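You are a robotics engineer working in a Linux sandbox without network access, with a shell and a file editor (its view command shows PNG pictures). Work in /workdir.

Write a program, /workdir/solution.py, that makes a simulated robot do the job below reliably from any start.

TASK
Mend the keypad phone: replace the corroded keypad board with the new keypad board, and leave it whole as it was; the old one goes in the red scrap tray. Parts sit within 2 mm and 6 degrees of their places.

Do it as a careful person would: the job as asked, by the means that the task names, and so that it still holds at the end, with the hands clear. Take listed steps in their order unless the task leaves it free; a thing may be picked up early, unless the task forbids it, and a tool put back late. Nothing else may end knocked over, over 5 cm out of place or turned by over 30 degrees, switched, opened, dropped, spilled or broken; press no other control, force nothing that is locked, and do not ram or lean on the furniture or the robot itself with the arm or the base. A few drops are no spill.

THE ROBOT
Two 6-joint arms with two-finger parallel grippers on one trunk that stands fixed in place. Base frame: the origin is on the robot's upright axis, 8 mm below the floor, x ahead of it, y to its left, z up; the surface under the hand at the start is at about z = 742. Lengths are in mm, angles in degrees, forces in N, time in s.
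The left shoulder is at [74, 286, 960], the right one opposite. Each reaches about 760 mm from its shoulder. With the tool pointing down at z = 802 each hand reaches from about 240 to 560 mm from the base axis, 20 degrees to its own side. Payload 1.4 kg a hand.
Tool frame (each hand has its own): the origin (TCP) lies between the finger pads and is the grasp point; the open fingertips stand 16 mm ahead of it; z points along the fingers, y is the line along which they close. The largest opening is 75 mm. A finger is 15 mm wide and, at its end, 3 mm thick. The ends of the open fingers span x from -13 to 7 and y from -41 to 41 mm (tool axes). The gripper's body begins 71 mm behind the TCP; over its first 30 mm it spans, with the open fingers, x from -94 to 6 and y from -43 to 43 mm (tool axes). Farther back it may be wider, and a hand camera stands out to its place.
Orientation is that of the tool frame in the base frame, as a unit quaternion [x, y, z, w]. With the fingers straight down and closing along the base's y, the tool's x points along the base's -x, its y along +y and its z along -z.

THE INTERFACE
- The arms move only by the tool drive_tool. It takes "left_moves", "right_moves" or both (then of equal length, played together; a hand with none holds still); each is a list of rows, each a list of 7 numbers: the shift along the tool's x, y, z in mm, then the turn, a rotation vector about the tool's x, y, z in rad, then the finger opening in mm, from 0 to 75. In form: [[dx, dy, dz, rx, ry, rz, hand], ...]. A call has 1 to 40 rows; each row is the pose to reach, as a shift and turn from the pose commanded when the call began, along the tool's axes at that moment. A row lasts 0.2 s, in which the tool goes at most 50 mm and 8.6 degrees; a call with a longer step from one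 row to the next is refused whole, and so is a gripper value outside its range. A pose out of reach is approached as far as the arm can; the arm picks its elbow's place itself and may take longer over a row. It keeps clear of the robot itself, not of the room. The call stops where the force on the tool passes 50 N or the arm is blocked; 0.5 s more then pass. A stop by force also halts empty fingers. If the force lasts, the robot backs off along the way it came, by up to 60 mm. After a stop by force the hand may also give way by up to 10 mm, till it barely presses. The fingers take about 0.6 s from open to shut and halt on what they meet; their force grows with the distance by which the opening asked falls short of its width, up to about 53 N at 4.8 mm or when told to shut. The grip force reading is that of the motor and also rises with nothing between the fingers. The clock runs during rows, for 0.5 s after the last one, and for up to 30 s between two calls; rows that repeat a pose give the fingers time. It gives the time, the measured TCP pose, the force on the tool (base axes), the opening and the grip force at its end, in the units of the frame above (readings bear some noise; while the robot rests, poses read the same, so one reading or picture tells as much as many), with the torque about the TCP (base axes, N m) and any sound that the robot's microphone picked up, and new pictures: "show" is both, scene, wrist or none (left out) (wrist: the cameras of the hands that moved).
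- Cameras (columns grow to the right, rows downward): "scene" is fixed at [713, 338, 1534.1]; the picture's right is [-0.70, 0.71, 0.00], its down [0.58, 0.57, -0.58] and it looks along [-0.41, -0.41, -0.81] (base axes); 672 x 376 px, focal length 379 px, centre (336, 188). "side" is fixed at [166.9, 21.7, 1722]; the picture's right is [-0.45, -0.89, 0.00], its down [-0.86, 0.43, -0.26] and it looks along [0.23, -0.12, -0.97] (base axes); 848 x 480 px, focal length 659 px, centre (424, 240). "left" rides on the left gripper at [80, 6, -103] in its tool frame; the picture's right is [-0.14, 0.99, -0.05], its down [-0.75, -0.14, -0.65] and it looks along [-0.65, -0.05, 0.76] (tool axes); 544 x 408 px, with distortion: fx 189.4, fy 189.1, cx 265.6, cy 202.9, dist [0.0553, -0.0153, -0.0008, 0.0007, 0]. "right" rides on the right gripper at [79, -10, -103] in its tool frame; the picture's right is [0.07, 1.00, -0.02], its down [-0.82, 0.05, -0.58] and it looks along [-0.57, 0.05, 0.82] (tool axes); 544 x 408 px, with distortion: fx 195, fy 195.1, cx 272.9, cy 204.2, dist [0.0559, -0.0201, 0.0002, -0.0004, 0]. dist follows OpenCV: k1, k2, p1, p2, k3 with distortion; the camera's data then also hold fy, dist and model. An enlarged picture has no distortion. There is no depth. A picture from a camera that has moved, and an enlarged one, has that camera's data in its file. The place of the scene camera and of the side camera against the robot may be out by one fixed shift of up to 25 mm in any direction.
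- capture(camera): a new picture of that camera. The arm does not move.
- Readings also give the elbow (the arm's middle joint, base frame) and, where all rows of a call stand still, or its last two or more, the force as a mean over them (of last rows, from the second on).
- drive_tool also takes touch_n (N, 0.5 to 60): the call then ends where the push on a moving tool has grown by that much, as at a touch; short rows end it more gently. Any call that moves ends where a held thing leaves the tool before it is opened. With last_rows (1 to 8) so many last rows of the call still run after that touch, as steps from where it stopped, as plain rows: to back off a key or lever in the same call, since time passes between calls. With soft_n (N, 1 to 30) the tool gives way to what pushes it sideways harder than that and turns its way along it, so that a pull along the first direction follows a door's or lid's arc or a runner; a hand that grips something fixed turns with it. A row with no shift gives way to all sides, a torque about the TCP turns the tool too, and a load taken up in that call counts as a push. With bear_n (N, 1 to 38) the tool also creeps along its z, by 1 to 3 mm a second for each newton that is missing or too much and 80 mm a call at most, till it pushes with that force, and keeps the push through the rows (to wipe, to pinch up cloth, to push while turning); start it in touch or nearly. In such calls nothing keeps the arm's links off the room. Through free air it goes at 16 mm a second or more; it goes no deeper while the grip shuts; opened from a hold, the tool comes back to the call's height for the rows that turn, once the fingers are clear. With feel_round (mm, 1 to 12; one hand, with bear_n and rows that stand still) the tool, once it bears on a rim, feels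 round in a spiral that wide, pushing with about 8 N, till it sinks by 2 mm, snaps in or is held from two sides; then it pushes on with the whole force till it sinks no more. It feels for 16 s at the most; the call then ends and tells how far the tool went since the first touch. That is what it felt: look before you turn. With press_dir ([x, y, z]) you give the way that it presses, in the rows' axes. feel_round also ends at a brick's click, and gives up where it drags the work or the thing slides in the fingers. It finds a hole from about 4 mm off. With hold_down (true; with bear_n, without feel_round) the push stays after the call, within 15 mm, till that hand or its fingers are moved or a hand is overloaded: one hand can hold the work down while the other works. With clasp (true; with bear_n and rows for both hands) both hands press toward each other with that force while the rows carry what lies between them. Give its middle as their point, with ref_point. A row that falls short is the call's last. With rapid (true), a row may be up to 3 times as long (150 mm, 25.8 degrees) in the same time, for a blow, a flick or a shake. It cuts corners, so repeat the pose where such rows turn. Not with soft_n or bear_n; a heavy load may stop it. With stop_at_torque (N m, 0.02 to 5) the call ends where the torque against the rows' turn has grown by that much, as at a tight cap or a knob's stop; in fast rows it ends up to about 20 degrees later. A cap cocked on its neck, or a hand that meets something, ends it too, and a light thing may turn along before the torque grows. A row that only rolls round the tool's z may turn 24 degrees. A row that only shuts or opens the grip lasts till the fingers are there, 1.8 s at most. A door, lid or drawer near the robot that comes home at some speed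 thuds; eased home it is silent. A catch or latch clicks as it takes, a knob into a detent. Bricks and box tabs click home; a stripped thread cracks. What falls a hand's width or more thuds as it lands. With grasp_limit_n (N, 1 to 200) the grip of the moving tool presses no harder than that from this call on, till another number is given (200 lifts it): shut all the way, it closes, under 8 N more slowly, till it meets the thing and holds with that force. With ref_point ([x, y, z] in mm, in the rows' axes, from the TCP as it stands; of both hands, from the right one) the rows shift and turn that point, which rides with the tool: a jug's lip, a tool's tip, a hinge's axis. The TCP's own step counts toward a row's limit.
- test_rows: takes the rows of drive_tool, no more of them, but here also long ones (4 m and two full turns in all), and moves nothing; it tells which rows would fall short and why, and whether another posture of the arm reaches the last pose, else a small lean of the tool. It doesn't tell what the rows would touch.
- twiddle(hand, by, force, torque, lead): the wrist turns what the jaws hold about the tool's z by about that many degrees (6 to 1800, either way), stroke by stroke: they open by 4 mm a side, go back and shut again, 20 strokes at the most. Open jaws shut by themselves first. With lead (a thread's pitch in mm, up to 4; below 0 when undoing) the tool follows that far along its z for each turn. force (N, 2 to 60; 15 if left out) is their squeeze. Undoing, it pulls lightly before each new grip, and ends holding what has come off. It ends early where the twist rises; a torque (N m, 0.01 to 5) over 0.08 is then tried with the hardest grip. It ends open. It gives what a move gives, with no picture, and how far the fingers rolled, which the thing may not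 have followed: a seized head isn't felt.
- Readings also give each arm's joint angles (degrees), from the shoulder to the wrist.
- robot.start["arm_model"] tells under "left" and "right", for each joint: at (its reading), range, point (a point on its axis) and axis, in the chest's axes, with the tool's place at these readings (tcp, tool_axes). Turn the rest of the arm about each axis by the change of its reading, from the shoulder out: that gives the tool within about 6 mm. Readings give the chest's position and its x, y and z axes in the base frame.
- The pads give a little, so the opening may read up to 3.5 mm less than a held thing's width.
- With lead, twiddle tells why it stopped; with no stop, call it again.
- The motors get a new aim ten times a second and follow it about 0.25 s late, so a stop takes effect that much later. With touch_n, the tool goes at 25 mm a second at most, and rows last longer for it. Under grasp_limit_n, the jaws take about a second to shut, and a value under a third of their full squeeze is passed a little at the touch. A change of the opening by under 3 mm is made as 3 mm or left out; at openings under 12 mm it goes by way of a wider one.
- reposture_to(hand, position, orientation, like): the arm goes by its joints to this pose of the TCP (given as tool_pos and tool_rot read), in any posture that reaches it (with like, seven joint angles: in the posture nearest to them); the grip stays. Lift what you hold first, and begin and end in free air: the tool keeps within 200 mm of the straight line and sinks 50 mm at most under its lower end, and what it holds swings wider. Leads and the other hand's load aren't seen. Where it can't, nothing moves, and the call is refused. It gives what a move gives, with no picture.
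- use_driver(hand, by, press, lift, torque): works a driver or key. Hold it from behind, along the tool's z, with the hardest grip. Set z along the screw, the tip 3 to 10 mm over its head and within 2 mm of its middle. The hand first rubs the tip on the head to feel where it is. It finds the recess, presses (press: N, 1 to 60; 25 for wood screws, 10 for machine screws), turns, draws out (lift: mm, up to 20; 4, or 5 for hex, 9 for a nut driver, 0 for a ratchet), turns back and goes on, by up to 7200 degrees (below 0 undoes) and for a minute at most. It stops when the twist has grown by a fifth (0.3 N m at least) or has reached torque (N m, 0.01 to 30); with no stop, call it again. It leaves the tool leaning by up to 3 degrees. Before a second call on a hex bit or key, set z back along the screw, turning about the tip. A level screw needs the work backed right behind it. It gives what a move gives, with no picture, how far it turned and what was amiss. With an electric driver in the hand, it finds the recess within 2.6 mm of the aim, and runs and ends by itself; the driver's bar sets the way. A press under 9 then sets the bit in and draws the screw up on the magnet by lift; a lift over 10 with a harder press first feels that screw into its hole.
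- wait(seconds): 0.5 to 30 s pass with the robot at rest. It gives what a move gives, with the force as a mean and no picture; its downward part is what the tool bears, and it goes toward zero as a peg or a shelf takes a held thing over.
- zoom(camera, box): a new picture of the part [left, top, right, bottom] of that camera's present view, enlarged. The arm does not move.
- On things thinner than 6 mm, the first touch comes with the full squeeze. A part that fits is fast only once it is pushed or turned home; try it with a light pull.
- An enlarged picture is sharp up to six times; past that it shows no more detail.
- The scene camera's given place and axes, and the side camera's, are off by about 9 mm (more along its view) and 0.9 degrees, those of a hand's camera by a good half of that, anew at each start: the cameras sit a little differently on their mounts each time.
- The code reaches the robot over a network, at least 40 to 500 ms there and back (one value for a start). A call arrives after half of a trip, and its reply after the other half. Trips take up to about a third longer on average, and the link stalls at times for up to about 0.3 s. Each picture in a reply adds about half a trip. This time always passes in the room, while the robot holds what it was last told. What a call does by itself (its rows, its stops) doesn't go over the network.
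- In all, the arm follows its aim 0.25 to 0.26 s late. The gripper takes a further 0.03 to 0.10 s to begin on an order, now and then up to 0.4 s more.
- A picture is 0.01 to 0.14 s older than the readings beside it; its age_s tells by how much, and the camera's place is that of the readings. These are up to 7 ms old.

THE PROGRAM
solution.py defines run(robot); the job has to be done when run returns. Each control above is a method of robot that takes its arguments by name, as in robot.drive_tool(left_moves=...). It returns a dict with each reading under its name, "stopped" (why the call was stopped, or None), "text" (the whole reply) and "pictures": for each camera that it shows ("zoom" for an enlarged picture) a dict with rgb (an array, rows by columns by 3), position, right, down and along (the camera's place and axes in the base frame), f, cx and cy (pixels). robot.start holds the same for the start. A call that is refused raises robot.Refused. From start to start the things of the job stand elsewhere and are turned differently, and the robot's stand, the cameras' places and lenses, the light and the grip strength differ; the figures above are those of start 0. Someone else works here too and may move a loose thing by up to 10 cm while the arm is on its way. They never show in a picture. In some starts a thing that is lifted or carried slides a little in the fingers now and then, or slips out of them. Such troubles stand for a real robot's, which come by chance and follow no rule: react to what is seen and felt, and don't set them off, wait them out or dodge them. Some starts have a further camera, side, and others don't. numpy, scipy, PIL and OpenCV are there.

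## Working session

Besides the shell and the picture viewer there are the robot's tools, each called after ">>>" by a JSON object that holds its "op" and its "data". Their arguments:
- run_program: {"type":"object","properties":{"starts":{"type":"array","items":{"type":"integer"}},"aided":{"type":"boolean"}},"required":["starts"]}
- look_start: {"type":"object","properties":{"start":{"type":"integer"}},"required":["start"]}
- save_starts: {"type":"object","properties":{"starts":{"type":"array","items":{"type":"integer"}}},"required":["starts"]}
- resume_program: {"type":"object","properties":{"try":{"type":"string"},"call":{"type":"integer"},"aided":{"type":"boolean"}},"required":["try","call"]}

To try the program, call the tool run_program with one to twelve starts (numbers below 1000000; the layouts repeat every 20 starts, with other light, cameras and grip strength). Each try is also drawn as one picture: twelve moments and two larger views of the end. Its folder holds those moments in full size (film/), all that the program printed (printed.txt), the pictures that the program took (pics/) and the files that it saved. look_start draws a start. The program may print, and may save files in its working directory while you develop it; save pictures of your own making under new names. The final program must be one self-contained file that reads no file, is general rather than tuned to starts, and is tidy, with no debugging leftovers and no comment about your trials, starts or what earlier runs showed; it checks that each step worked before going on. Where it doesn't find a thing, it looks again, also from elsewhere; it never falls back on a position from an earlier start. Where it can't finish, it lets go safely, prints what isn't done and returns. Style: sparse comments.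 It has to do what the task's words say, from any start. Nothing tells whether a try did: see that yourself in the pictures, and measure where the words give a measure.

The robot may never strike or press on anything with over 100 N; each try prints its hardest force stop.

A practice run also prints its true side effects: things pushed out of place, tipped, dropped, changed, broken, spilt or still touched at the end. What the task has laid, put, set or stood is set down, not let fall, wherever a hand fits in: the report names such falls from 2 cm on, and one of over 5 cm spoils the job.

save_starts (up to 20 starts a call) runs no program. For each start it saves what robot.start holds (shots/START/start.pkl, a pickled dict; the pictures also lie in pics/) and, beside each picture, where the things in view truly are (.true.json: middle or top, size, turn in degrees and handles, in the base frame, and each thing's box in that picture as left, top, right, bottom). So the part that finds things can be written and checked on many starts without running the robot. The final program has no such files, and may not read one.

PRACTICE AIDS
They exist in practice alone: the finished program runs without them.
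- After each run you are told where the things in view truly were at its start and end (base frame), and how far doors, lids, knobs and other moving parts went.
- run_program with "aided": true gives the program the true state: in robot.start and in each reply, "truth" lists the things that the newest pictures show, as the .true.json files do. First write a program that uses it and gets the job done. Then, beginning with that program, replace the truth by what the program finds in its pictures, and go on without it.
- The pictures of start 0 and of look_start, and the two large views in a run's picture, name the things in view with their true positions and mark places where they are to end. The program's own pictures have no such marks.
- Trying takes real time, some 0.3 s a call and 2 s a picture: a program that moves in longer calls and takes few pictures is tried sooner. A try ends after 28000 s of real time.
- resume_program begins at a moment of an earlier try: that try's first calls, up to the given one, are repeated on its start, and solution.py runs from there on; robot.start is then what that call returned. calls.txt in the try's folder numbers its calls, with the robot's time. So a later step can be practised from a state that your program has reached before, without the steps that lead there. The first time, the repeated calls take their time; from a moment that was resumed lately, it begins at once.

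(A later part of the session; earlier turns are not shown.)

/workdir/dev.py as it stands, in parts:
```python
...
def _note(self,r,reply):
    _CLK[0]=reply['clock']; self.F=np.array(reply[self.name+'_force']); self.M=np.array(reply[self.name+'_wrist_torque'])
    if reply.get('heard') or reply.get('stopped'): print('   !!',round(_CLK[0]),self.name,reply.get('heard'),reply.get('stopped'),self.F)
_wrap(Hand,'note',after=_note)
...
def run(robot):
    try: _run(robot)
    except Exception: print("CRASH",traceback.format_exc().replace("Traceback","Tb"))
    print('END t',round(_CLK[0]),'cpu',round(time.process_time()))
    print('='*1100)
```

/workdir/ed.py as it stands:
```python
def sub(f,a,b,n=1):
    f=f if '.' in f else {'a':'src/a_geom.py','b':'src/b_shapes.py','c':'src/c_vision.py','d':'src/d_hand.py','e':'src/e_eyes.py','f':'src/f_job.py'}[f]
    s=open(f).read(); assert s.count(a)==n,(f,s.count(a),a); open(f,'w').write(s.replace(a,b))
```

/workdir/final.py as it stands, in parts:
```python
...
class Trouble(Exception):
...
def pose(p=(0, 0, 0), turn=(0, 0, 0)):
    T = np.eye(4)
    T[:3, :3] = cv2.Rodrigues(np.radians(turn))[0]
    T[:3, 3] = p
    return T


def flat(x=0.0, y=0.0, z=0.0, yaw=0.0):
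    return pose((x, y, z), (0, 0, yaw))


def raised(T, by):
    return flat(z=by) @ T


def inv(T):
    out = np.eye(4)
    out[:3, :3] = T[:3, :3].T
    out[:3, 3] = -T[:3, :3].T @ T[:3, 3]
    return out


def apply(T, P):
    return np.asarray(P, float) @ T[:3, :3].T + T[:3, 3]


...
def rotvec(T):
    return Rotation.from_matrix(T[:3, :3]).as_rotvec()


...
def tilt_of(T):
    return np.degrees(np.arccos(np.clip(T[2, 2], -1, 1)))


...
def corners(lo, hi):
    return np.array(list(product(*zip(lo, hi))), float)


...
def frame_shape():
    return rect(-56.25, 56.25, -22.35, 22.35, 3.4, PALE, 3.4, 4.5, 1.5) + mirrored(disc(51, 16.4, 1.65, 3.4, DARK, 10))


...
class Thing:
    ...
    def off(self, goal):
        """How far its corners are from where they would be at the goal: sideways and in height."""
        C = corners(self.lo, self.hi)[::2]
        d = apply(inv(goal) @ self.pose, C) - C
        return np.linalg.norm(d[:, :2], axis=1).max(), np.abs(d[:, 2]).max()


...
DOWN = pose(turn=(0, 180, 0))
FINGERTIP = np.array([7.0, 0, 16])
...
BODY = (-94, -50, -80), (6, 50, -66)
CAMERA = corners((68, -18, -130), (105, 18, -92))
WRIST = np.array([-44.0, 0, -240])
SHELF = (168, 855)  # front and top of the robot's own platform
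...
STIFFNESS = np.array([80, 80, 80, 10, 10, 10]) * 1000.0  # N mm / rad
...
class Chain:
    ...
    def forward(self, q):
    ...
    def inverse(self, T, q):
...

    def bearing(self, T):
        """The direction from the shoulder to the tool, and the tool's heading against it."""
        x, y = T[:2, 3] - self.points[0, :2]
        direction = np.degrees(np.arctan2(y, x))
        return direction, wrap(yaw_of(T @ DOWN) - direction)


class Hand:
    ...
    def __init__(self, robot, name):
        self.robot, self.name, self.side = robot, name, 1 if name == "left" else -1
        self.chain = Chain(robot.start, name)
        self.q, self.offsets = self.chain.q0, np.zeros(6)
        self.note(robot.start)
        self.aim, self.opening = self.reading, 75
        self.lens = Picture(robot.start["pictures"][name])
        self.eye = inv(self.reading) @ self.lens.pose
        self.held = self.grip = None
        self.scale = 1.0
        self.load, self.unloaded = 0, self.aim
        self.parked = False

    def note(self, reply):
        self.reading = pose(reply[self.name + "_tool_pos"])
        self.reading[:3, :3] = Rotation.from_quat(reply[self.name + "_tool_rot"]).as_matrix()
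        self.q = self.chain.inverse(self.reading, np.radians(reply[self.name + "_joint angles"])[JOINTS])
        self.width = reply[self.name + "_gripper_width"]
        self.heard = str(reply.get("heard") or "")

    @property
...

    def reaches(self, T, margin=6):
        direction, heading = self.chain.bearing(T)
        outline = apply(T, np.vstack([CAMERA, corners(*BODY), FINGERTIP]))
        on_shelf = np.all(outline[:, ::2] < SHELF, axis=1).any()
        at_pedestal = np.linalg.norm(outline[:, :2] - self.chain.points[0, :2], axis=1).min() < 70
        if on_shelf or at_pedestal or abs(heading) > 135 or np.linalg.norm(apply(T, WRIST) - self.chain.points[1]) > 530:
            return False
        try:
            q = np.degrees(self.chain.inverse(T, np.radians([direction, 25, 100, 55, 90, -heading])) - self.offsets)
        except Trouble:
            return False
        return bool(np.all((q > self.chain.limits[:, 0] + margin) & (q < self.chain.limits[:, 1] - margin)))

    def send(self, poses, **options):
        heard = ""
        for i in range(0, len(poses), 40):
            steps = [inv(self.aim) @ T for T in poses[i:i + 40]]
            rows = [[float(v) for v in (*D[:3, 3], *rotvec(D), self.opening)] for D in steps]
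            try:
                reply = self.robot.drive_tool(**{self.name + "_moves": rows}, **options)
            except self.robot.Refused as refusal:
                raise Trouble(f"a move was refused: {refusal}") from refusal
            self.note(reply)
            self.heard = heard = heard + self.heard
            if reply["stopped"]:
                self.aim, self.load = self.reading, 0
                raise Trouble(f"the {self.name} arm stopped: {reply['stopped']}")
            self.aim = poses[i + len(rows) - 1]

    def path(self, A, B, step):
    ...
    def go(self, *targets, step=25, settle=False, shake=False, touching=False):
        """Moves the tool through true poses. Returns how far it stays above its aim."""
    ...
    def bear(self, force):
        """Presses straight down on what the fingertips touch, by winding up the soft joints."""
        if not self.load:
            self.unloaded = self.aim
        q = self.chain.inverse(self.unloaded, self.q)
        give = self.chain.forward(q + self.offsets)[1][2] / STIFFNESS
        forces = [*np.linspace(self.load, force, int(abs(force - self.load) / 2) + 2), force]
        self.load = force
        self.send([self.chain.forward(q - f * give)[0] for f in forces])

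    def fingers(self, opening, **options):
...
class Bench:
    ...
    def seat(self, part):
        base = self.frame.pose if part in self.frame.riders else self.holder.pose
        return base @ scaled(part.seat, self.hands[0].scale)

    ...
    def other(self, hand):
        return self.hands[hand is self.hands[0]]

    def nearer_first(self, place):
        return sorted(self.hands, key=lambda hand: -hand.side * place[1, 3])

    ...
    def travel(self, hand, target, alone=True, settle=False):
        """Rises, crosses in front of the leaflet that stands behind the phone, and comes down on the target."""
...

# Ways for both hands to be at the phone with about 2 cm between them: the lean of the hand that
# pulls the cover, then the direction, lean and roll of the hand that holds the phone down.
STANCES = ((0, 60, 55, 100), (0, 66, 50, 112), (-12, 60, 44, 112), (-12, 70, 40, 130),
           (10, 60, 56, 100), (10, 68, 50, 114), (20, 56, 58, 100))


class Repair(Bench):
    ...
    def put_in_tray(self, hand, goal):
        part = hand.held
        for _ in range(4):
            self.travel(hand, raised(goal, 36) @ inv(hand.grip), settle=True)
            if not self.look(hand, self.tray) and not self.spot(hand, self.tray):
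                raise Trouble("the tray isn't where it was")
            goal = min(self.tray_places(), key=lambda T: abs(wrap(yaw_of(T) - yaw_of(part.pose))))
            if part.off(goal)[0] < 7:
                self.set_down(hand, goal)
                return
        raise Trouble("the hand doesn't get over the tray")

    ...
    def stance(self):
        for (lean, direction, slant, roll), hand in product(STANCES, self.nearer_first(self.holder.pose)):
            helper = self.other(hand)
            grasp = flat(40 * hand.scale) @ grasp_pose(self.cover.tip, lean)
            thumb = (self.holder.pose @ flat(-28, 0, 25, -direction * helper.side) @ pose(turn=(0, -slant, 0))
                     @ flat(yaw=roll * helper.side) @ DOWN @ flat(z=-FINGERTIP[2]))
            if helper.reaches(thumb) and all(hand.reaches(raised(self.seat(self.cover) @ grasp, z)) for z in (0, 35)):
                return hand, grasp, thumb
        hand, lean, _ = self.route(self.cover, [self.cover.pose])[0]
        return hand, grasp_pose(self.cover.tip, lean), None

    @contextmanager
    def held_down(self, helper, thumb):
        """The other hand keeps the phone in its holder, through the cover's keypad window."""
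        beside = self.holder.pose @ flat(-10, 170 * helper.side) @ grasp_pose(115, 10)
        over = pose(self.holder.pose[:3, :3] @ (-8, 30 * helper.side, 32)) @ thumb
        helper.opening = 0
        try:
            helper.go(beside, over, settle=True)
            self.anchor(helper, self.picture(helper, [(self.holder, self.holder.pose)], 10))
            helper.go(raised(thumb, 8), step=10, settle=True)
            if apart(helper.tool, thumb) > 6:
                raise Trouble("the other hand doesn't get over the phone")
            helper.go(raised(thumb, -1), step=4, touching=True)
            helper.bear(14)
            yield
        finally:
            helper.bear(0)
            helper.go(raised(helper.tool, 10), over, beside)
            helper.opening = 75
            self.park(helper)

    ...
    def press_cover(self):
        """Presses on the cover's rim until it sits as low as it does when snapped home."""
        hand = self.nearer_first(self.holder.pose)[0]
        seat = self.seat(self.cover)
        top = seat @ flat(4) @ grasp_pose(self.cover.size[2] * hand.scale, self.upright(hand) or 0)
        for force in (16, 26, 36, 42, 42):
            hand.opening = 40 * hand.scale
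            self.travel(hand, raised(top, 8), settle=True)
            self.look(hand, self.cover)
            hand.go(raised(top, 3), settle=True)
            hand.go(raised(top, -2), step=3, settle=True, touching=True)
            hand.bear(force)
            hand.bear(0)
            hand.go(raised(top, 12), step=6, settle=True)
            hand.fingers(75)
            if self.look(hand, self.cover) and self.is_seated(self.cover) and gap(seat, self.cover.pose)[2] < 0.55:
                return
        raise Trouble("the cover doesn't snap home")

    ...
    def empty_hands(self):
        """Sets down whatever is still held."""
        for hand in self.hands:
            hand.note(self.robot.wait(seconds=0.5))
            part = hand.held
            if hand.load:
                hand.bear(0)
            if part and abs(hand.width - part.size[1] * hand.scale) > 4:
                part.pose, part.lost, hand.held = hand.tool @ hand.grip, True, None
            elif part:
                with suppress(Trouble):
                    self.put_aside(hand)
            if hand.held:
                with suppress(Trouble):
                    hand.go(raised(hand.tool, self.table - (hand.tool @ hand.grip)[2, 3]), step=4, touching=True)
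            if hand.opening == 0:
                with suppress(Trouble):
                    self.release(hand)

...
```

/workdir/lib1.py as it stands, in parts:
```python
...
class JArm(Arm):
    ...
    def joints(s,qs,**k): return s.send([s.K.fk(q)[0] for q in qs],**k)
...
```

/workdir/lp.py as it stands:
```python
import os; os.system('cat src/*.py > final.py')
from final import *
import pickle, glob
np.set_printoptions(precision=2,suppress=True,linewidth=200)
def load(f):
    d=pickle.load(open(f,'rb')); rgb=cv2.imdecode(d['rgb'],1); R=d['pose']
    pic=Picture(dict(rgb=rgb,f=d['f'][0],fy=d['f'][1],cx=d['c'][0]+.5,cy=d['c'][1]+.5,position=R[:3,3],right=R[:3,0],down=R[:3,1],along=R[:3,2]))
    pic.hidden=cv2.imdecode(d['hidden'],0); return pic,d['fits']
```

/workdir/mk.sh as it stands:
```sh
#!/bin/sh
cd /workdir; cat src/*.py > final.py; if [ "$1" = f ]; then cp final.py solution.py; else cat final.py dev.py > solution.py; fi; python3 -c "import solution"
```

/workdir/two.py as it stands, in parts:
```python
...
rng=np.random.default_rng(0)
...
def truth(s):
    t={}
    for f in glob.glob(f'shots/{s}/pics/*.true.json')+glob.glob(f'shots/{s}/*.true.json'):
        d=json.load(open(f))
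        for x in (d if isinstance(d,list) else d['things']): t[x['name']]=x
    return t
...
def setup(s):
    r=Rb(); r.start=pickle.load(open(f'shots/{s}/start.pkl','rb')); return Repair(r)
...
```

View /workdir/view/a.png

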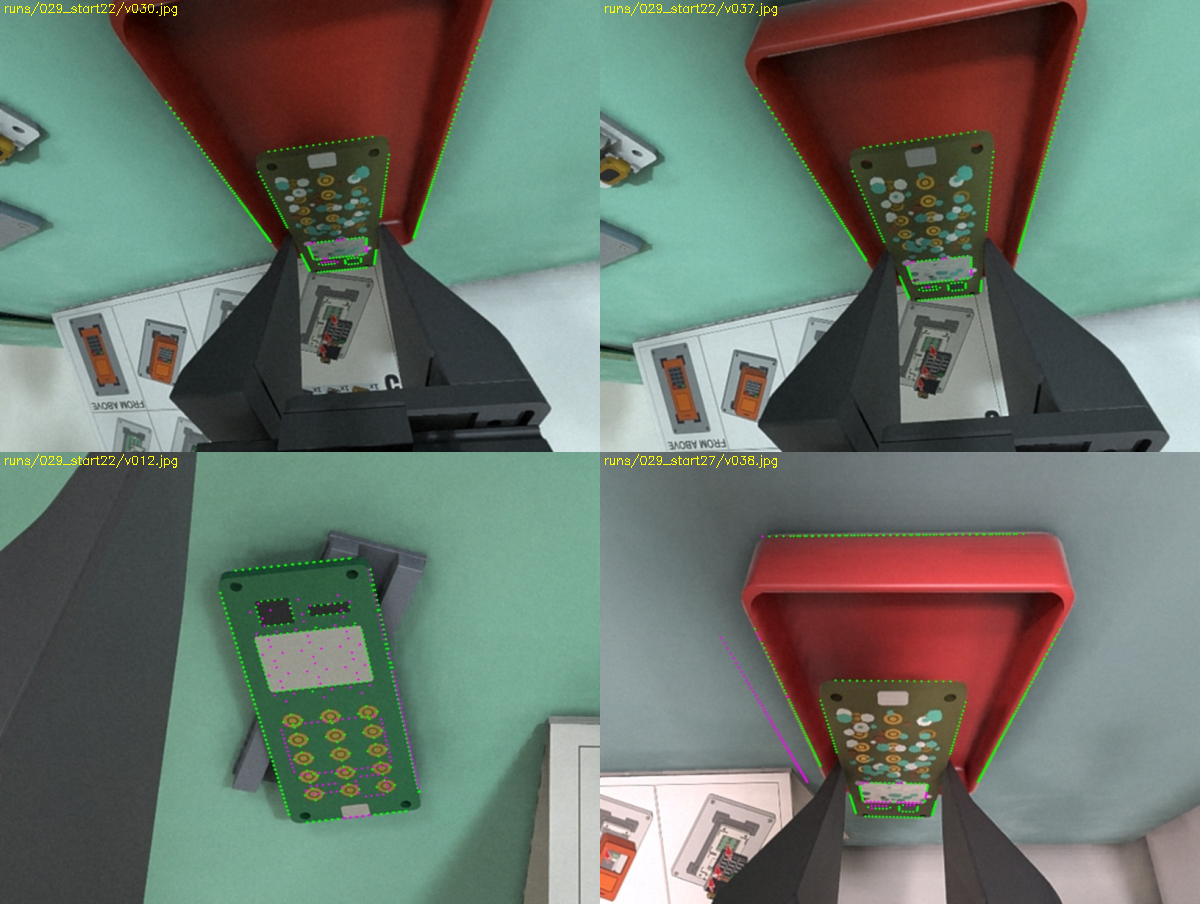

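```bash
cd /workdir && cat > p1.py <<'E'
from ed import sub
sub('d','''    def reaches(self, T, margin=6):
        direction, heading = self.chain.bearing(T)
        outline = apply(T, np.vstack([CAMERA, corners(*BODY), FINGERTIP]))
        on_shelf = np.all(outline[:, ::2] < SHELF, axis=1).any()
        at_pedestal = np.linalg.norm(outline[:, :2] - self.chain.points[0, :2], axis=1).min() < 70
        if on_shelf or at_pedestal or abs(heading) > 135 or np.linalg.norm(apply(T, WRIST) - self.chain.points[1]) > 530:
            return False
        try:
            q = np.degrees(self.chain.inverse(T, np.radians([direction, 25, 100, 55, 90, -heading])) - self.offsets)
        except Trouble:
            return False
        return bool(np.all((q > self.chain.limits[:, 0] + margin) & (q < self.chain.limits[:, 1] - margin)))
''','''    def wound(self, q, force):
        """The command at which the soft joints, held at q, push with this force."""
        return q + force @ self.chain.forward(q + self.offsets)[1][:3] / STIFFNESS

    def reaches(self, T, force=None):
        direction, heading = self.chain.bearing(T)
        if abs(heading) > 135 or np.linalg.norm(apply(T, WRIST) - self.chain.points[1]) > 530:
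            return False
        try:
            q = self.chain.inverse(T, np.radians([direction, 25, 100, 55, 90, -heading])) - self.offsets
        except Trouble:
            return False
        return self.chain.allows(q) and (force is None or self.chain.allows(self.wound(q, force)))
''')
sub('d','''    def bearing(self, T):''','''    def allows(self, q):
        outline = apply(self.forward(q)[0], np.vstack([CAMERA, corners(*BODY), FINGERTIP]))
        on_shelf = np.all(outline[:, ::2] < SHELF, axis=1).any()
        at_pedestal = np.linalg.norm(outline[:, :2] - self.points[0, :2], axis=1).min() < 70
        margin = (np.degrees(q)[:, None] - self.limits) * (1, -1)
        return margin.min() > 6 and not on_shelf and not at_pedestal

    def bearing(self, T):''')
sub('d','''                self.aim, self.load = self.reading, 0
                raise Trouble(f"the {self.name} arm stopped: {reply['stopped']}")
            self.aim = poses[i + len(rows) - 1]
''','''                self.aim, self.load = self.reading, np.zeros(3)
                raise Trouble(f"the {self.name} arm {reply['stopped']}")
            if "out of reach" in reply["text"]:
                self.relax()
                raise Trouble(f"the {self.name} arm fell short")
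            self.aim = poses[i + len(rows) - 1]

    def relax(self):
        """Makes the present pose the commanded one."""
        self.aim, self.load = self.reading, np.zeros(3)
        with suppress(self.robot.Refused):
            self.note(self.robot.reposture_to(hand=self.name, position=self.aim[:3, 3].tolist(),
                                              orientation=Rotation.from_matrix(self.aim[:3, :3]).as_quat().tolist(),
                                              like=np.insert(np.degrees(self.q), 2, 0).tolist()))
''')
sub('d','''        heard = ""
''','')
sub('d','''            self.heard = heard = heard + self.heard
''','')
sub('d','''        self.heard = str(reply.get("heard") or "")
''','')
sub('d','''        """Presses straight down on what the fingertips touch, by winding up the soft joints."""
        if not self.load:
            self.unloaded = self.aim
        q = self.chain.inverse(self.unloaded, self.q)
        give = self.chain.forward(q + self.offsets)[1][2] / STIFFNESS
        forces = [*np.linspace(self.load, force, int(abs(force - self.load) / 2) + 2), force]
        self.load = force
        self.send([self.chain.forward(q - f * give)[0] for f in forces])
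''','''        """Presses with this force on what the fingertips touch."""
        if not self.load.any():
            self.unloaded = self.aim
        q = self.chain.inverse(self.unloaded, self.q)
        forces = np.linspace(self.load, force, int(np.linalg.norm(force - self.load) / 2) + 2)
        self.load = forces[-1]
        self.send([self.chain.forward(self.wound(q, f))[0] for f in (*forces, self.load)])
''')
sub('d','self.load, self.unloaded = 0, self.aim','self.load, self.unloaded = np.zeros(3), self.aim')
sub('f','''# Ways for both hands to be at the phone with about 2 cm between them''','''# Ways for both hands to be at the phone with 1 to 2 cm between them''')
sub('f','''STANCES = ((0, 60, 55, 100), (0, 66, 50, 112), (-12, 60, 44, 112), (-12, 70, 40, 130),
           (10, 60, 56, 100), (10, 68, 50, 114), (20, 56, 58, 100))
''','''STANCES = ((0, 60, 55, 100), (0, 62, 48, 121), (-6, 68, 44, 128), (-12, 68, 40, 121), (10, 60, 58, 100), (10, 62, 52, 114),
           (-12, 74, 42, 135), (-12, 83, 44, 142), (20, 56, 60, 98), (-12, 88, 44, 149))
HOLD_DOWN = np.array([2.5, 0, -14])  # N
''')
sub('f','''        for (lean, direction, slant, roll), hand in product(STANCES, self.nearer_first(self.holder.pose)):
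''','''        for reserve, (lean, direction, slant, roll), hand in product((15, 4, -8), STANCES, self.nearer_first(self.holder.pose)):
''')
sub('f','''            if helper.reaches(thumb) and all(hand.reaches(raised(self.seat(self.cover) @ grasp, z)) for z in (0, 35)):
''','''            if (all(hand.reaches(raised(self.seat(self.cover) @ grasp, z)) for z in (0, 35)) and helper.reaches(self.over(helper, thumb))
                    and helper.reaches(thumb) and helper.reaches(flat(-reserve) @ thumb, HOLD_DOWN)):
''')
sub('f','''    @contextmanager
''','''    def over(self, helper, thumb):
        return pose(self.holder.pose[:3, :3] @ (-4, 22 * helper.side, 26)) @ thumb

    @contextmanager
''')
sub('f','''        over = pose(self.holder.pose[:3, :3] @ (-8, 30 * helper.side, 32)) @ thumb
''','''        over = self.over(helper, thumb)
''')
sub('f','''            helper.bear(14)
''','''            helper.bear(HOLD_DOWN * next((k for k in (1, 0.8, 0.6, 0.4) if helper.reaches(helper.tool, HOLD_DOWN * k)), 0.2))
''')
sub('f','''            helper.bear(0)
            helper.go(raised''','''            with suppress(Trouble):
                helper.bear(0)
            helper.go(raised''')
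sub('f','hand.bear(force)','hand.bear((0, 0, -force))')
sub('f','if hand.load:','if hand.load.any():')
sub('f','''            self.travel(hand, raised(goal, 36) @ inv(hand.grip), settle=True)
            if not self.look''','''            self.travel(hand, flat(-30, 0, 38) @ goal @ inv(hand.grip), settle=True)
            if not self.look''')
sub('f','''            if part.off(goal)[0] < 7:
                self.set_down''','''            if part.off(goal)[0] < 45:
                hand.go(raised(goal, 32) @ inv(hand.grip), step=10, settle=True)
                self.set_down''')
sub('dev.py',"print('='*1100)","print('='*2400)")
sub('dev.py',"""    if reply.get('heard') or""","""    for k in reply:
        if 'out of reach' in k: print('   !!',round(_CLK[0]),self.name,'SHORT',reply[k])
    if reply.get('heard') or""")
E
python3 p1.py; cat > t2.py <<'E'
from two import *
import re,collections
O=[np.radians(np.array(re.findall(r'-?\d+\.\d*',l.split(')')[1]),float).reshape(2,6)) for f in glob.glob('runs/02[69]_*/printed.txt') for l in [[l for l in open(f) if l.startswith('  holder')][-1]]]
for s in range(20):
    R=setup(s); t={**truth(s+20),**truth(s)}['orange front cover']; out=collections.Counter()
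    for k in range(16):
        R.holder.pose=flat(*(t['centre'][:2]+rng.normal(0,7,2)),742+rng.normal(0,5),t['yaw']+90+rng.normal(0,1)); R.table=734; R.cover.pose=R.seat(R.cover)
        for h,o in zip(R.hands,O[k]): h.offsets=o
        h,g,th=R.stance()
        if th is None: out['none']+=1; continue
        B=R.other(h); f=next((k for k in (1,.8,.6,.4) if B.reaches(th,HOLD_DOWN*k)),.2)
        out[f'{h.name[0]}{np.degrees(rotvec(g@DOWN))[1]:.0f}/{tilt_of(th@DOWN):.0f}/{f}']+=1
    print(s,dict(out))
E
python3 t2.py
```

```text
0 {'r-0/55/1': 16}
1 {'l-0/55/1': 11, 'r-0/55/1': 1, 'l-10/58/1': 1, 'l-0/48/1': 2, 'r-10/58/1': 1}
2 {'r6/44/1': 4, 'l-0/48/1': 8, 'r-0/48/1': 4}
3 {'l-0/55/1': 16}
4 {'none': 1, 'r12/44/1': 14, 'l12/44/1': 1}
5 {'r-20/60/1': 9, 'r-10/58/1': 7}
6 {'r12/44/1': 2, 'r12/42/1': 5, 'r6/44/1': 6, 'l12/42/1': 2, 'l6/44/1': 1}
7 {'r6/44/1': 2, 'r-0/48/1': 13, 'r12/40/1': 1}
8 {'r-0/48/1': 8, 'r-0/55/1': 8}
9 {'r6/44/1': 7, 'r-0/48/1': 9}
10 {'l-0/55/1': 8, 'l-10/58/1': 8}
11 {'l-0/55/1': 11, 'l-0/48/1': 5}
12 {'r-0/48/1': 11, 'r-0/55/1': 5}
13 {'r12/44/1': 11, 'r6/44/1': 2, 'r12/42/1': 3}
14 {'l-0/55/1': 16}
15 {'l-10/52/1': 9, 'l-10/58/1': 3, 'r12/40/1': 4}
16 {'r12/44/1': 1, 'l6/44/1': 2, 'l12/44/1': 7, 'l12/42/1': 5, 'l-0/48/1': 1}
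17 {'l-0/48/1': 16}
18 {'r-10/58/1': 13, 'l-10/58/1': 3}
19 {'r-0/55/1': 16}
```

```bash
cd /workdir && python3 - <<'E'
from ed import sub
sub('f','product((15, 4, -8), ','product((15, 4, -8, -25), ')
E
./mk.sh; cat > t3.py <<'E'
from lp import *
n0=len(frame_shape())
for d in sorted(glob.glob('runs/028_*'))+sorted(glob.glob('runs/029_*'))[:5]:
    o=[]
    for f in sorted(glob.glob(d+'/v*.pkl')):
        F=pickle.load(open(f,'rb'))['fits']
        for a,b in zip(F,F[1:]):
            if len(b[0])==n0 and b[-1]>0.5: o.append(f'{f[-7:-4]}:{a[-1]:.2f}/{b[-1]:.2f}')
    print(d,*o)
E
python3 t3.py; grep -h "DROP\|FRAME" runs/028_*/printed.txt | paste - - | cut -c1-100
```

```text
runs/028_start2 020:0.85/0.92 021:0.83/0.95 022:0.83/0.90 023:0.28/0.51 024:0.34/0.65 024:0.27/0.70 026:0.35/0.67 026:0.25/0.72 030:0.21/0.51
runs/028_start3 020:0.85/0.95 021:0.89/0.92 022:0.95/0.94 023:0.48/0.56 024:0.32/0.68 024:0.35/0.68 025:0.30/0.52 025:0.25/0.54 026:0.31/0.67 026:0.33/0.73 027:0.25/0.53 028:0.25/0.57 028:0.24/0.55 029:0.24/0.52 029:0.25/0.52 030:0.26/0.61 030:0.24/0.52 031:0.23/0.61 031:0.25/0.52 032:0.23/0.58 032:0.25/0.53
runs/028_start7 021:0.88/0.92 022:0.82/0.89 023:0.93/0.87 024:0.88/0.90 025:0.87/0.86 026:0.85/0.81 027:0.91/0.90 028:0.64/0.83 029:0.70/0.87 030:0.68/0.81 031:0.58/0.69 032:0.58/0.66 035:0.27/0.90 036:0.24/0.87 037:0.22/0.76 038:0.29/0.92 039:0.29/0.90 040:0.29/0.92 041:0.30/0.89 042:0.30/0.97 043:0.17/0.59 044:0.29/0.56 044:0.38/0.58 048:0.38/0.56 048:0.36/0.59 049:0.24/0.57 051:0.37/0.54 051:0.28/0.53 052:0.30/0.54 052:0.25/0.64 053:0.27/0.55
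runs/028_start8 021:0.83/0.92 022:0.79/0.87 023:0.83/0.90 024:0.65/0.95 025:0.66/0.90 026:0.64/0.86 027:0.78/0.95 028:0.80/0.90 029:0.78/0.89 030:0.72/0.94 031:0.73/0.82 033:0.33/0.70 033:0.34/0.62 034:0.30/0.57 034:0.29/0.57 035:0.31/0.65 035:0.38/0.64 036:0.30/0.56 036:0.28/0.59 037:0.28/0.52 037:0.28/0.57 038:0.29/0.57 038:0.28/0.57 039:0.28/0.51 039:0.28/0.51 040:0.28/0.51 040:0.28/0.54 041:0.28/0.52
runs/029_start22 020:0.85/0.94 021:0.84/0.92 022:0.80/0.86 023:0.75/0.89 024:0.75/0.83 057:0.81/0.86 058:0.75/0.90 059:0.77/0.88 060:0.75/0.89 061:0.75/0.84 062:0.71/0.80 063:0.67/0.80 064:0.77/0.89 065:0.83/0.95
runs/029_start23 021:0.91/0.95 022:0.90/0.95 023:0.93/0.92 024:0.95/0.95 025:0.75/0.71 053:0.83/0.84 054:0.82/0.97 055:0.93/0.97 056:0.55/0.90 056:0.31/0.78 057:0.51/0.75 058:0.72/0.94 059:0.73/0.97 060:0.72/0.95 061:0.83/0.86 062:0.83/0.92 063:0.78/0.94 064:0.75/0.97
runs/029_start27 027:0.73/0.92 028:0.75/0.89 029:0.92/0.97 030:0.88/0.97 031:0.73/0.84 050:0.78/0.87 051:0.85/0.97 052:0.93/0.95 053:0.92/0.95 054:0.88/0.85 055:0.85/0.90 056:0.83/0.97
runs/029_start28 021:0.80/0.92 022:0.83/0.87 023:0.65/0.78 024:0.71/0.71 025:0.75/0.81 051:0.85/0.86 052:0.81/0.97 053:0.83/0.97 054:0.83/0.90 055:0.85/0.92 056:0.80/0.79 057:0.82/0.92 058:0.79/0.89 059:0.86/0.97
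runs/029_start29 020:0.84/0.95 021:0.80/0.94 022:0.73/0.79 023:0.77/0.95 024:0.63/0.83 043:0.62/0.83 044:0.77/0.97 045:0.80/0.92 046:0.84/0.77 047:0.82/0.75 048:0.88/0.79 049:0.83/0.79 050:0.83/0.77 051:0.83/0.79 052:0.80/0.89 053:0.88/0.95
DROP at -50	   FRAME v025 (3.5,3.1,-3.6 y179.4 t3.3)
DROP at 50	   FRAME v025 (5.1,-2.8,-1.9 y0.3 t2.8)
DROP at -8	   FRAME v024 (1.1,-5.3,17.7 y-0.0 t0.2)
DROP at -35	   FRAME v028 (0.2,-31.8,7.9 y0.1 t22.4)
DROP at -50	   FRAME v032 (1.7,-54.2,-0.9 y-1.9 t16.5)
DROP at 0	   FRAME v039 (1.5,-1.0,18.0 y-0.2 t0.2)
DROP at -35	   FRAME v053 (8.0,15.5,-17.7 y-179.4 t1.8)
DROP at 0	   FRAME v024 (0.6,-0.0,12.3 y-0.2 t0.3)
DROP at -70	   FRAME v028 (-2.2,-66.1,5.5 y0.1 t19.2)
DROP at -20	   FRAME v034 (5.6,0.2,-3.2 y-0.6 t1.6)
```

>>> {"op": "run_program", "data": {"starts": [33,24,36,26,21,37,38,39]}}

```text
start 33: the program ran to its end; ended at 501 s after 190 calls; force stops 0; side effects: none; picture: runs/034_start33/film.png
truly, at the start (base frame, mm): new keypad board middle [335.0, -173.0, 748.0], turned -79.0 degrees; grey rubber keypad middle [284.0, 18.0, 766.0], turned -100.0 degrees; small phone display middle [327.0, 11.0, 764.0], turned -100.0 degrees; black back shell middle [306.0, 14.0, 755.0], turned -100.0 degrees; orange front cover middle [306.0, 14.0, 761.0], turned -100.0 degrees; scrap top [471.0, 310.0, 743.0], turned -92.0 degrees; narrow board rest middle [332.0, -175.0, 743.0], turned -53.0 degrees; leaflet middle [542.0, -31.0, 881.0], turned -100.0 degrees; red scrap tray middle [471.0, 310.0, 751.0], turned -92.0 degrees
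truly, at the end (base frame, mm): new keypad board middle [306.0, 15.0, 756.0], turned -100.0 degrees; white mid frame middle [306.0, 14.0, 761.0], turned -100.0 degrees; grey rubber keypad middle [284.0, 18.0, 766.0], turned -100.0 degrees; small phone display middle [327.0, 11.0, 764.0], turned -100.0 degrees; gold earpiece middle [353.0, 6.0, 764.0], turned -100.0 degrees; black back shell middle [306.0, 14.0, 755.0], turned -100.0 degrees; orange front cover middle [306.0, 14.0, 761.0], turned -100.0 degrees; corroded keypad board middle [466.0, 311.0, 744.0], turned -93.0 degrees; scrap top [470.0, 311.0, 743.0], turned -92.0 degrees; red scrap tray middle [470.0, 311.0, 751.0], turned -92.0 degrees; narrow board rest middle [332.0, -175.0, 743.0], turned -53.0 degrees; coiled cable middle [451.0, 708.0, 910.0]
.0 t0.0) err [-1.5 -0.8 -1.9] [-0.2  0.3  0. ] short -1.9 F [-0.1 -0.7 -0.8]  e118
END t 501 cpu 6
===============================================================================================================================================================================================================================================================================================================================================================================================================================================================================================================================================================================================================================================================================================================================================================================================================================================================================================================================================================================================================================================================================================================================================================================================================================================================================================================================================================================================================================================================================================================================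=================================================================================================================================================================================================================================================================================================================================================================================================================================================================================================================================================================================================================================================================================================================================================================================================================================================================================================================================================================

start 24: the program ran to its end; ended at 581 s after 215 calls; force stops 0; side effects: none; picture: runs/034_start24/film.png
truly, at the start (base frame, mm): new keypad board middle [321.0, -403.0, 753.0], turned -95.0 degrees; grey rubber keypad middle [269.0, -70.0, 772.0], turned -95.0 degrees; small phone display middle [314.0, -74.0, 770.0], turned -95.0 degrees; black back shell middle [292.0, -72.0, 760.0], turned -95.0 degrees; orange front cover middle [292.0, -72.0, 767.0], turned -95.0 degrees; scrap top [400.0, 220.0, 747.0], turned -148.0 degrees; red scrap tray middle [400.0, 220.0, 755.0], turned -148.0 degrees; narrow board rest middle [327.0, -401.0, 748.0], turned -95.0 degrees; leaflet middle [516.0, -99.0, 870.0], turned -102.0 degrees
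truly, at the end (base frame, mm): new keypad board middle [293.0, -72.0, 762.0], turned -95.0 degrees; white mid frame middle [293.0, -72.0, 766.0], turned -95.0 degrees; grey rubber keypad middle [270.0, -71.0, 772.0], turned -95.0 degrees; small phone display middle [314.0, -75.0, 770.0], turned -95.0 degrees; gold earpiece middle [343.0, -77.0, 770.0], turned -95.0 degrees; black back shell middle [292.0, -72.0, 760.0], turned -95.0 degrees; orange front cover middle [292.0, -72.0, 767.0], turned -95.0 degrees; corroded keypad board middle [395.0, 212.0, 749.0], turned -148.0 degrees; scrap top [395.0, 217.0, 747.0], turned -148.0 degrees; narrow board rest middle [327.0, -401.0, 748.0], turned -95.0 degrees; coiled cable middle [347.0, 634.0, 915.0]; red scrap tray middle [395.0, 217.0, 755.0], turned -148.0 degrees; bottom right small parts cabinet drawer middle [537.0, 644.0, 937.0], slid to 0.0 (shut 0.0, open 125.0); third right small parts cabinet drawer middle [537.0, 644.0, 1010.0], slid to 0.0 (shut 0.0, open 125.0); second right small parts cabinet drawer middle [537.0, 644.0, 1083.0], slid to 0.0 (shut 0.0, open 125.0); leaflet middle [520.0, -99.0, 870.0], turned -102.0 degrees
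truly, parts that move: bottom right small parts cabinet drawer slides from 0 (shut) to 125 (open) mm: 0 at the start, 0 to 0 on the way, 0 at the end; third right small parts cabinet drawer slides from 0 (shut) to 125 (open) mm: 0 at the start, 0 to 0 on the way, 0 at the end; second right small parts cabinet drawer slides from 0 (shut) to 125 (open) mm: 0 at the start, 0 to 0 on the way, 0 at the end
.0 t0.0) err [-0.3  1.6 -1.9] [ 0.1 -0.2 -0.1] short -1.9 F [-1.6  1.5 -1.2]  e118
END t 580 cpu 8
=======================================================================================================================================================================================================================================================================================================================================================================================================================================================================================================================================================================================================================================================================================================================================================================================================================================================================================================================================================================================================================================================================================================================================================================================================================================================================================================================================================================================================================================================================================================================================================================================================================================================================================================================================================================================================================================================================================================================================================================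=========================================================================================================================================================================================================================================================================================================================================================================================================================================================================================================================

start 36: the program ran to its end; ended at 661 s after 253 calls; force stops 0; side effects: none; picture: runs/034_start36/film.png
truly, at the start (base frame, mm): new keypad board middle [389.0, -222.0, 743.0], turned 99.0 degrees; grey rubber keypad middle [286.0, -18.0, 762.0], turned -85.0 degrees; small phone display middle [332.0, -14.0, 760.0], turned -85.0 degrees; black back shell middle [310.0, -16.0, 750.0], turned -85.0 degrees; orange front cover middle [310.0, -16.0, 757.0], turned -85.0 degrees; scrap top [410.0, 314.0, 737.0], turned -50.0 degrees; narrow board rest middle [388.0, -220.0, 737.0], turned -79.0 degrees; red scrap tray middle [410.0, 314.0, 745.0], turned -50.0 degrees; leaflet middle [566.0, 10.0, 865.0], turned -89.0 degrees
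truly, at the end (base frame, mm): new keypad board middle [310.0, -15.0, 752.0], turned -85.0 degrees; white mid frame middle [309.0, -15.0, 756.0], turned -85.0 degrees; grey rubber keypad middle [286.0, -18.0, 762.0], turned -84.0 degrees; small phone display middle [332.0, -13.0, 760.0], turned -85.0 degrees; gold earpiece middle [360.0, -11.0, 760.0], turned -85.0 degrees; black back shell middle [310.0, -16.0, 750.0], turned -85.0 degrees; orange front cover middle [310.0, -16.0, 757.0], turned -85.0 degrees; corroded keypad board middle [409.0, 323.0, 739.0], turned -49.0 degrees; scrap top [406.0, 318.0, 737.0], turned -50.0 degrees; red scrap tray middle [406.0, 318.0, 745.0], turned -50.0 degrees; narrow board rest middle [388.0, -220.0, 737.0], turned -79.0 degrees
0.0 t0.0) err [-2.3  2.   0.5] [-0.1  0.   0. ] short 0.5 F [-0.8  0.5 -0.3]  e120
END t 661 cpu 9
=========================================================================================================================================================================================================================================================================================================================================================================================================================================================================================================================================================================================================================================================================================================================================================================================================================================================================================================================================================================================================================================================================================================================================================================================================================================================================================================================================================================================================================================================================================================================================================================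=======================================================================================================================================================================================================================================================================================================================================================================================================================================================================================================================================================================================================================================================================================================================================================================================================================================================================================================================

start 26: the program ran to its end; ended at 549 s after 215 calls; force stops 0; side effects: none; picture: runs/034_start26/film.png
truly, at the start (base frame, mm): new keypad board middle [479.0, -320.0, 752.0], turned 113.0 degrees; grey rubber keypad middle [299.0, -40.0, 770.0], turned -96.0 degrees; small phone display middle [342.0, -45.0, 768.0], turned -96.0 degrees; black back shell middle [321.0, -43.0, 759.0], turned -96.0 degrees; orange front cover middle [321.0, -43.0, 765.0], turned -96.0 degrees; scrap top [452.0, 287.0, 747.0], turned -102.0 degrees; narrow board rest middle [475.0, -318.0, 747.0], turned -93.0 degrees; leaflet middle [577.0, -57.0, 872.0], turned -102.0 degrees; red scrap tray middle [452.0, 287.0, 755.0], turned -102.0 degrees
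truly, at the end (base frame, mm): new keypad board middle [321.0, -43.0, 760.0], turned -96.0 degrees; white mid frame middle [322.0, -43.0, 765.0], turned -96.0 degrees; grey rubber keypad middle [300.0, -40.0, 770.0], turned -96.0 degrees; small phone display middle [343.0, -45.0, 768.0], turned -96.0 degrees; gold earpiece middle [369.0, -47.0, 768.0], turned -96.0 degrees; black back shell middle [321.0, -43.0, 759.0], turned -96.0 degrees; orange front cover middle [321.0, -43.0, 765.0], turned -96.0 degrees; corroded keypad board middle [455.0, 291.0, 748.0], turned -102.0 degrees; scrap top [452.0, 292.0, 747.0], turned -102.0 degrees; narrow board rest middle [475.0, -318.0, 747.0], turned -93.0 degrees; red scrap tray middle [452.0, 292.0, 755.0], turned -102.0 degrees; coiled cable middle [417.0, 711.0, 914.0]
truly, parts that move: bottom right small parts cabinet drawer slides from 0 (shut) to 125 (open) mm: 0 at the start, 0 to 0 on the way, 0 at the end; third right small parts cabinet drawer slides from 0 (shut) to 125 (open) mm: 0 at the start, 0 to 0 on the way, 0 at the end; second right small parts cabinet drawer slides from 0 (shut) to 125 (open) mm: 0 at the start, 0 to 0 on the way, 0 at the end
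 y0.0 t0.0) err [-0.9  0.7 -2.4] [0.  0.6 0.1] short -2.4 F [-0.8  0.8 -1.3]  e119
END t 548 cpu 7
=============================================================================================================================================================================================================================================================================================================================================================================================================================================================================================================================================================================================================================================================================================================================================================================================================================================================================================================================================================================================================================================================================================================================================================================================================================================================================================================================================================================================================================================================================================================================================================================================================================================================================================================================================================================================================================================================================================================================================================================================================================================================================================================================================================================================================================================================================================================================================================================================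===================================================================================================

start 21: the program ran to its end; ended at 568 s after 205 calls; force stops 0; side effects: none; picture: runs/034_start21/film.png
truly, at the start (base frame, mm): new keypad board middle [455.0, -299.0, 746.0], turned -54.0 degrees; grey rubber keypad middle [370.0, 7.0, 764.0], turned -91.0 degrees; small phone display middle [415.0, 6.0, 762.0], turned -91.0 degrees; black back shell middle [393.0, 7.0, 753.0], turned -91.0 degrees; orange front cover middle [393.0, 7.0, 759.0], turned -91.0 degrees; scrap top [437.0, 322.0, 740.0], turned -70.0 degrees; red scrap tray middle [437.0, 322.0, 749.0], turned -70.0 degrees; narrow board rest middle [459.0, -298.0, 740.0], turned -48.0 degrees; leaflet middle [694.0, 16.0, 875.0], turned -89.0 degrees
truly, at the end (base frame, mm): new keypad board middle [393.0, 6.0, 754.0], turned -91.0 degrees; grey rubber keypad middle [370.0, 7.0, 764.0], turned -90.0 degrees; small phone display middle [415.0, 6.0, 762.0], turned -90.0 degrees; black back shell middle [393.0, 7.0, 753.0], turned -91.0 degrees; orange front cover middle [393.0, 7.0, 759.0], turned -91.0 degrees; corroded keypad board middle [440.0, 322.0, 742.0], turned -70.0 degrees; scrap top [436.0, 322.0, 740.0], turned -70.0 degrees; red scrap tray middle [436.0, 322.0, 749.0], turned -70.0 degrees; narrow board rest middle [459.0, -298.0, 740.0], turned -48.0 degrees; privacy film pack middle [136.0, -671.0, 644.0], turned -1.0 degrees; screen glass pack middle [131.0, -702.0, 646.0], turned -2.0 degrees
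.0 t0.0) err [-0.3 -1.8 -5.6] [ 0.1  0.8 -0.2] short -5.6 F [ 0.3 -0.8 -0.2]  e121
END t 568 cpu 7
=============================================================================================================================================================================================================================================================================================================================================================================================================================================================================================================================================================================================================================================================================================================================================================================================================================================================================================================================================================================================================================================================================================================================================================================================================================================================================================================================================================================================================================================================================================================================================================================================================================================================================================================================================================================================================================================================================================================================================================================================================================================================================================================================================================================================================================================================================================================================================================================================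===================================================================================================

start 37: the program ran to its end; ended at 567 s after 210 calls; force stops 0; side effects: none; picture: runs/034_start37/film.png
truly, at the start (base frame, mm): new keypad board middle [485.0, -228.0, 748.0], turned 92.0 degrees; grey rubber keypad middle [325.0, 56.0, 766.0], turned -78.0 degrees; small phone display middle [369.0, 65.0, 764.0], turned -78.0 degrees; black back shell middle [348.0, 61.0, 754.0], turned -78.0 degrees; orange front cover middle [348.0, 61.0, 761.0], turned -78.0 degrees; scrap top [348.0, 318.0, 742.0], turned -87.0 degrees; red scrap tray middle [348.0, 318.0, 750.0], turned -87.0 degrees; narrow board rest middle [487.0, -230.0, 742.0], turned -88.0 degrees; leaflet middle [629.0, 110.0, 868.0], turned -82.0 degrees
truly, at the end (base frame, mm): new keypad board middle [348.0, 61.0, 756.0], turned -78.0 degrees; white mid frame middle [348.0, 61.0, 760.0], turned -78.0 degrees; grey rubber keypad middle [326.0, 56.0, 766.0], turned -78.0 degrees; small phone display middle [369.0, 65.0, 764.0], turned -79.0 degrees; gold earpiece middle [397.0, 71.0, 764.0], turned -78.0 degrees; black back shell middle [348.0, 61.0, 754.0], turned -78.0 degrees; orange front cover middle [348.0, 61.0, 761.0], turned -78.0 degrees; corroded keypad board middle [350.0, 318.0, 744.0], turned -88.0 degrees; scrap top [348.0, 318.0, 742.0], turned -87.0 degrees; red scrap tray middle [348.0, 318.0, 750.0], turned -87.0 degrees; narrow board rest middle [487.0, -230.0, 742.0], turned -88.0 degrees; coiled cable middle [186.0, 760.0, 909.0]; privacy film pack middle [239.0, -655.0, 648.0], turned 11.0 degrees; screen glass pack middle [241.0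, -687.0, 644.0], turned 11.0 degrees; earpiece pack middle [239.0, -719.0, 636.0], turned 11.0 degrees
.0 t0.0) err [-1.4  0.1 -4.5] [ 0.1  0.6 -0.4] short -4.3 F [ 0.1 -0.2 -0.8]  e120
END t 567 cpu 7
=====================================================================================================================================================================================================================================================================================================================================================================================================================================================================================================================================================================================================================================================================================================================================================================================================================================================================================================================================================================================================================================================================================================================================================================================================================================================================================================================================================================================================================================================================================================================================================================================================================================================================================================================================================================================================================================================================================================================================================================================================================================================================================================================================================================================================================================================================================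===========================================================================================================================================================================================================

start 38: the program ran to its end; ended at 525 s after 210 calls; force stops 0; side effects: none; picture: runs/034_start38/film.png
truly, at the start (base frame, mm): new keypad board middle [512.0, -342.0, 748.0], turned -92.0 degrees; grey rubber keypad middle [402.0, -7.0, 766.0], turned -88.0 degrees; small phone display middle [446.0, -6.0, 764.0], turned -88.0 degrees; black back shell middle [424.0, -6.0, 754.0], turned -88.0 degrees; orange front cover middle [424.0, -6.0, 760.0], turned -88.0 degrees; scrap top [419.0, 304.0, 742.0], turned -113.0 degrees; red scrap tray middle [419.0, 304.0, 750.0], turned -113.0 degrees; narrow board rest middle [509.0, -345.0, 742.0], turned -93.0 degrees; leaflet middle [695.0, 10.0, 873.0], turned -89.0 degrees
truly, at the end (base frame, mm): new keypad board middle [425.0, -6.0, 756.0], turned -88.0 degrees; white mid frame middle [425.0, -6.0, 760.0], turned -88.0 degrees; grey rubber keypad middle [402.0, -6.0, 766.0], turned -88.0 degrees; small phone display middle [446.0, -5.0, 764.0], turned -88.0 degrees; gold earpiece middle [473.0, -4.0, 764.0], turned -88.0 degrees; black back shell middle [424.0, -6.0, 754.0], turned -88.0 degrees; orange front cover middle [424.0, -6.0, 760.0], turned -88.0 degrees; corroded keypad board middle [423.0, 303.0, 744.0], turned -113.0 degrees; scrap top [419.0, 305.0, 742.0], turned -113.0 degrees; red scrap tray middle [419.0, 305.0, 750.0], turned -113.0 degrees; narrow board rest middle [509.0, -345.0, 742.0], turned -93.0 degrees; coiled cable middle [441.0, 712.0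, 910.0]; privacy film pack middle [195.0, -694.0, 648.0], turned 2.0 degrees; screen glass pack middle [192.0, -725.0, 649.0], turned 1.0 degrees
.0 t0.0) err [ 2.4 -0.  -4.3] [-0.   0.3  0.2] short -4.2 F [ 0.9 -1.  -1.6]  e120
END t 525 cpu 7
==========================================================================================================================================================================================================================================================================================================================================================================================================================================================================================================================================================================================================================================================================================================================================================================================================================================================================================================================================================================================================================================================================================================================================================================================================================================================================================================================================================================================================================================================================================================================================================================================================================================================================================================================================================================================================================================================================================================================================================================================================================================================================================================================================================================================================================================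======================================================================================================================================================================================================================================================

start 39: the program ran to its end; ended at 672 s after 251 calls; force stops 0; side effects: none; picture: runs/034_start39/film.png
truly, at the start (base frame, mm): new keypad board middle [519.0, -412.0, 741.0], turned 31.0 degrees; grey rubber keypad middle [384.0, -66.0, 759.0], turned -95.0 degrees; small phone display middle [429.0, -69.0, 758.0], turned -95.0 degrees; black back shell middle [407.0, -67.0, 748.0], turned -95.0 degrees; orange front cover middle [407.0, -67.0, 754.0], turned -95.0 degrees; scrap top [523.0, 201.0, 735.0], turned -101.0 degrees; leaflet middle [635.0, -102.0, 856.0], turned -100.0 degrees; narrow board rest middle [517.0, -411.0, 735.0], turned -128.0 degrees; red scrap tray middle [523.0, 201.0, 743.0], turned -101.0 degrees
truly, at the end (base frame, mm): new keypad board middle [407.0, -67.0, 749.0], turned -95.0 degrees; white mid frame middle [407.0, -67.0, 754.0], turned -95.0 degrees; grey rubber keypad middle [385.0, -65.0, 759.0], turned -95.0 degrees; small phone display middle [429.0, -69.0, 758.0], turned -95.0 degrees; gold earpiece middle [457.0, -71.0, 758.0], turned -95.0 degrees; black back shell middle [407.0, -67.0, 748.0], turned -95.0 degrees; orange front cover middle [407.0, -67.0, 754.0], turned -95.0 degrees; corroded keypad board middle [524.0, 201.0, 737.0], turned -101.0 degrees; scrap top [523.0, 201.0, 735.0], turned -101.0 degrees; coiled cable middle [462.0, 648.0, 902.0]; narrow board rest middle [517.0, -411.0, 735.0], turned -128.0 degrees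; red scrap tray middle [523.0, 201.0, 743.0], turned -101.0 degrees; privacy film pack middle [100.0, -724.0, 643.0], turned -5.0 degrees
.0 t0.0) err [-0.9  0.8 -3.9] [-0.2  0.6  0.4] short -3.8 F [ 0.3  1.  -1.1]  e121
END t 672 cpu 8
==================================================================================================================================================================================================================================================================================================================================================================================================================================================================================================================================================================================================================================================================================================================================================================================================================================================================================================================================================================================================================================================================================================================================================================================================================================================================================================================================================================================================================================================================================================================================================================================================================================================================================================================================================================================================================================================================================================================================================================================================================================================================================================================================================================================================================================================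==============================================================================================================================================================================================================================================
```

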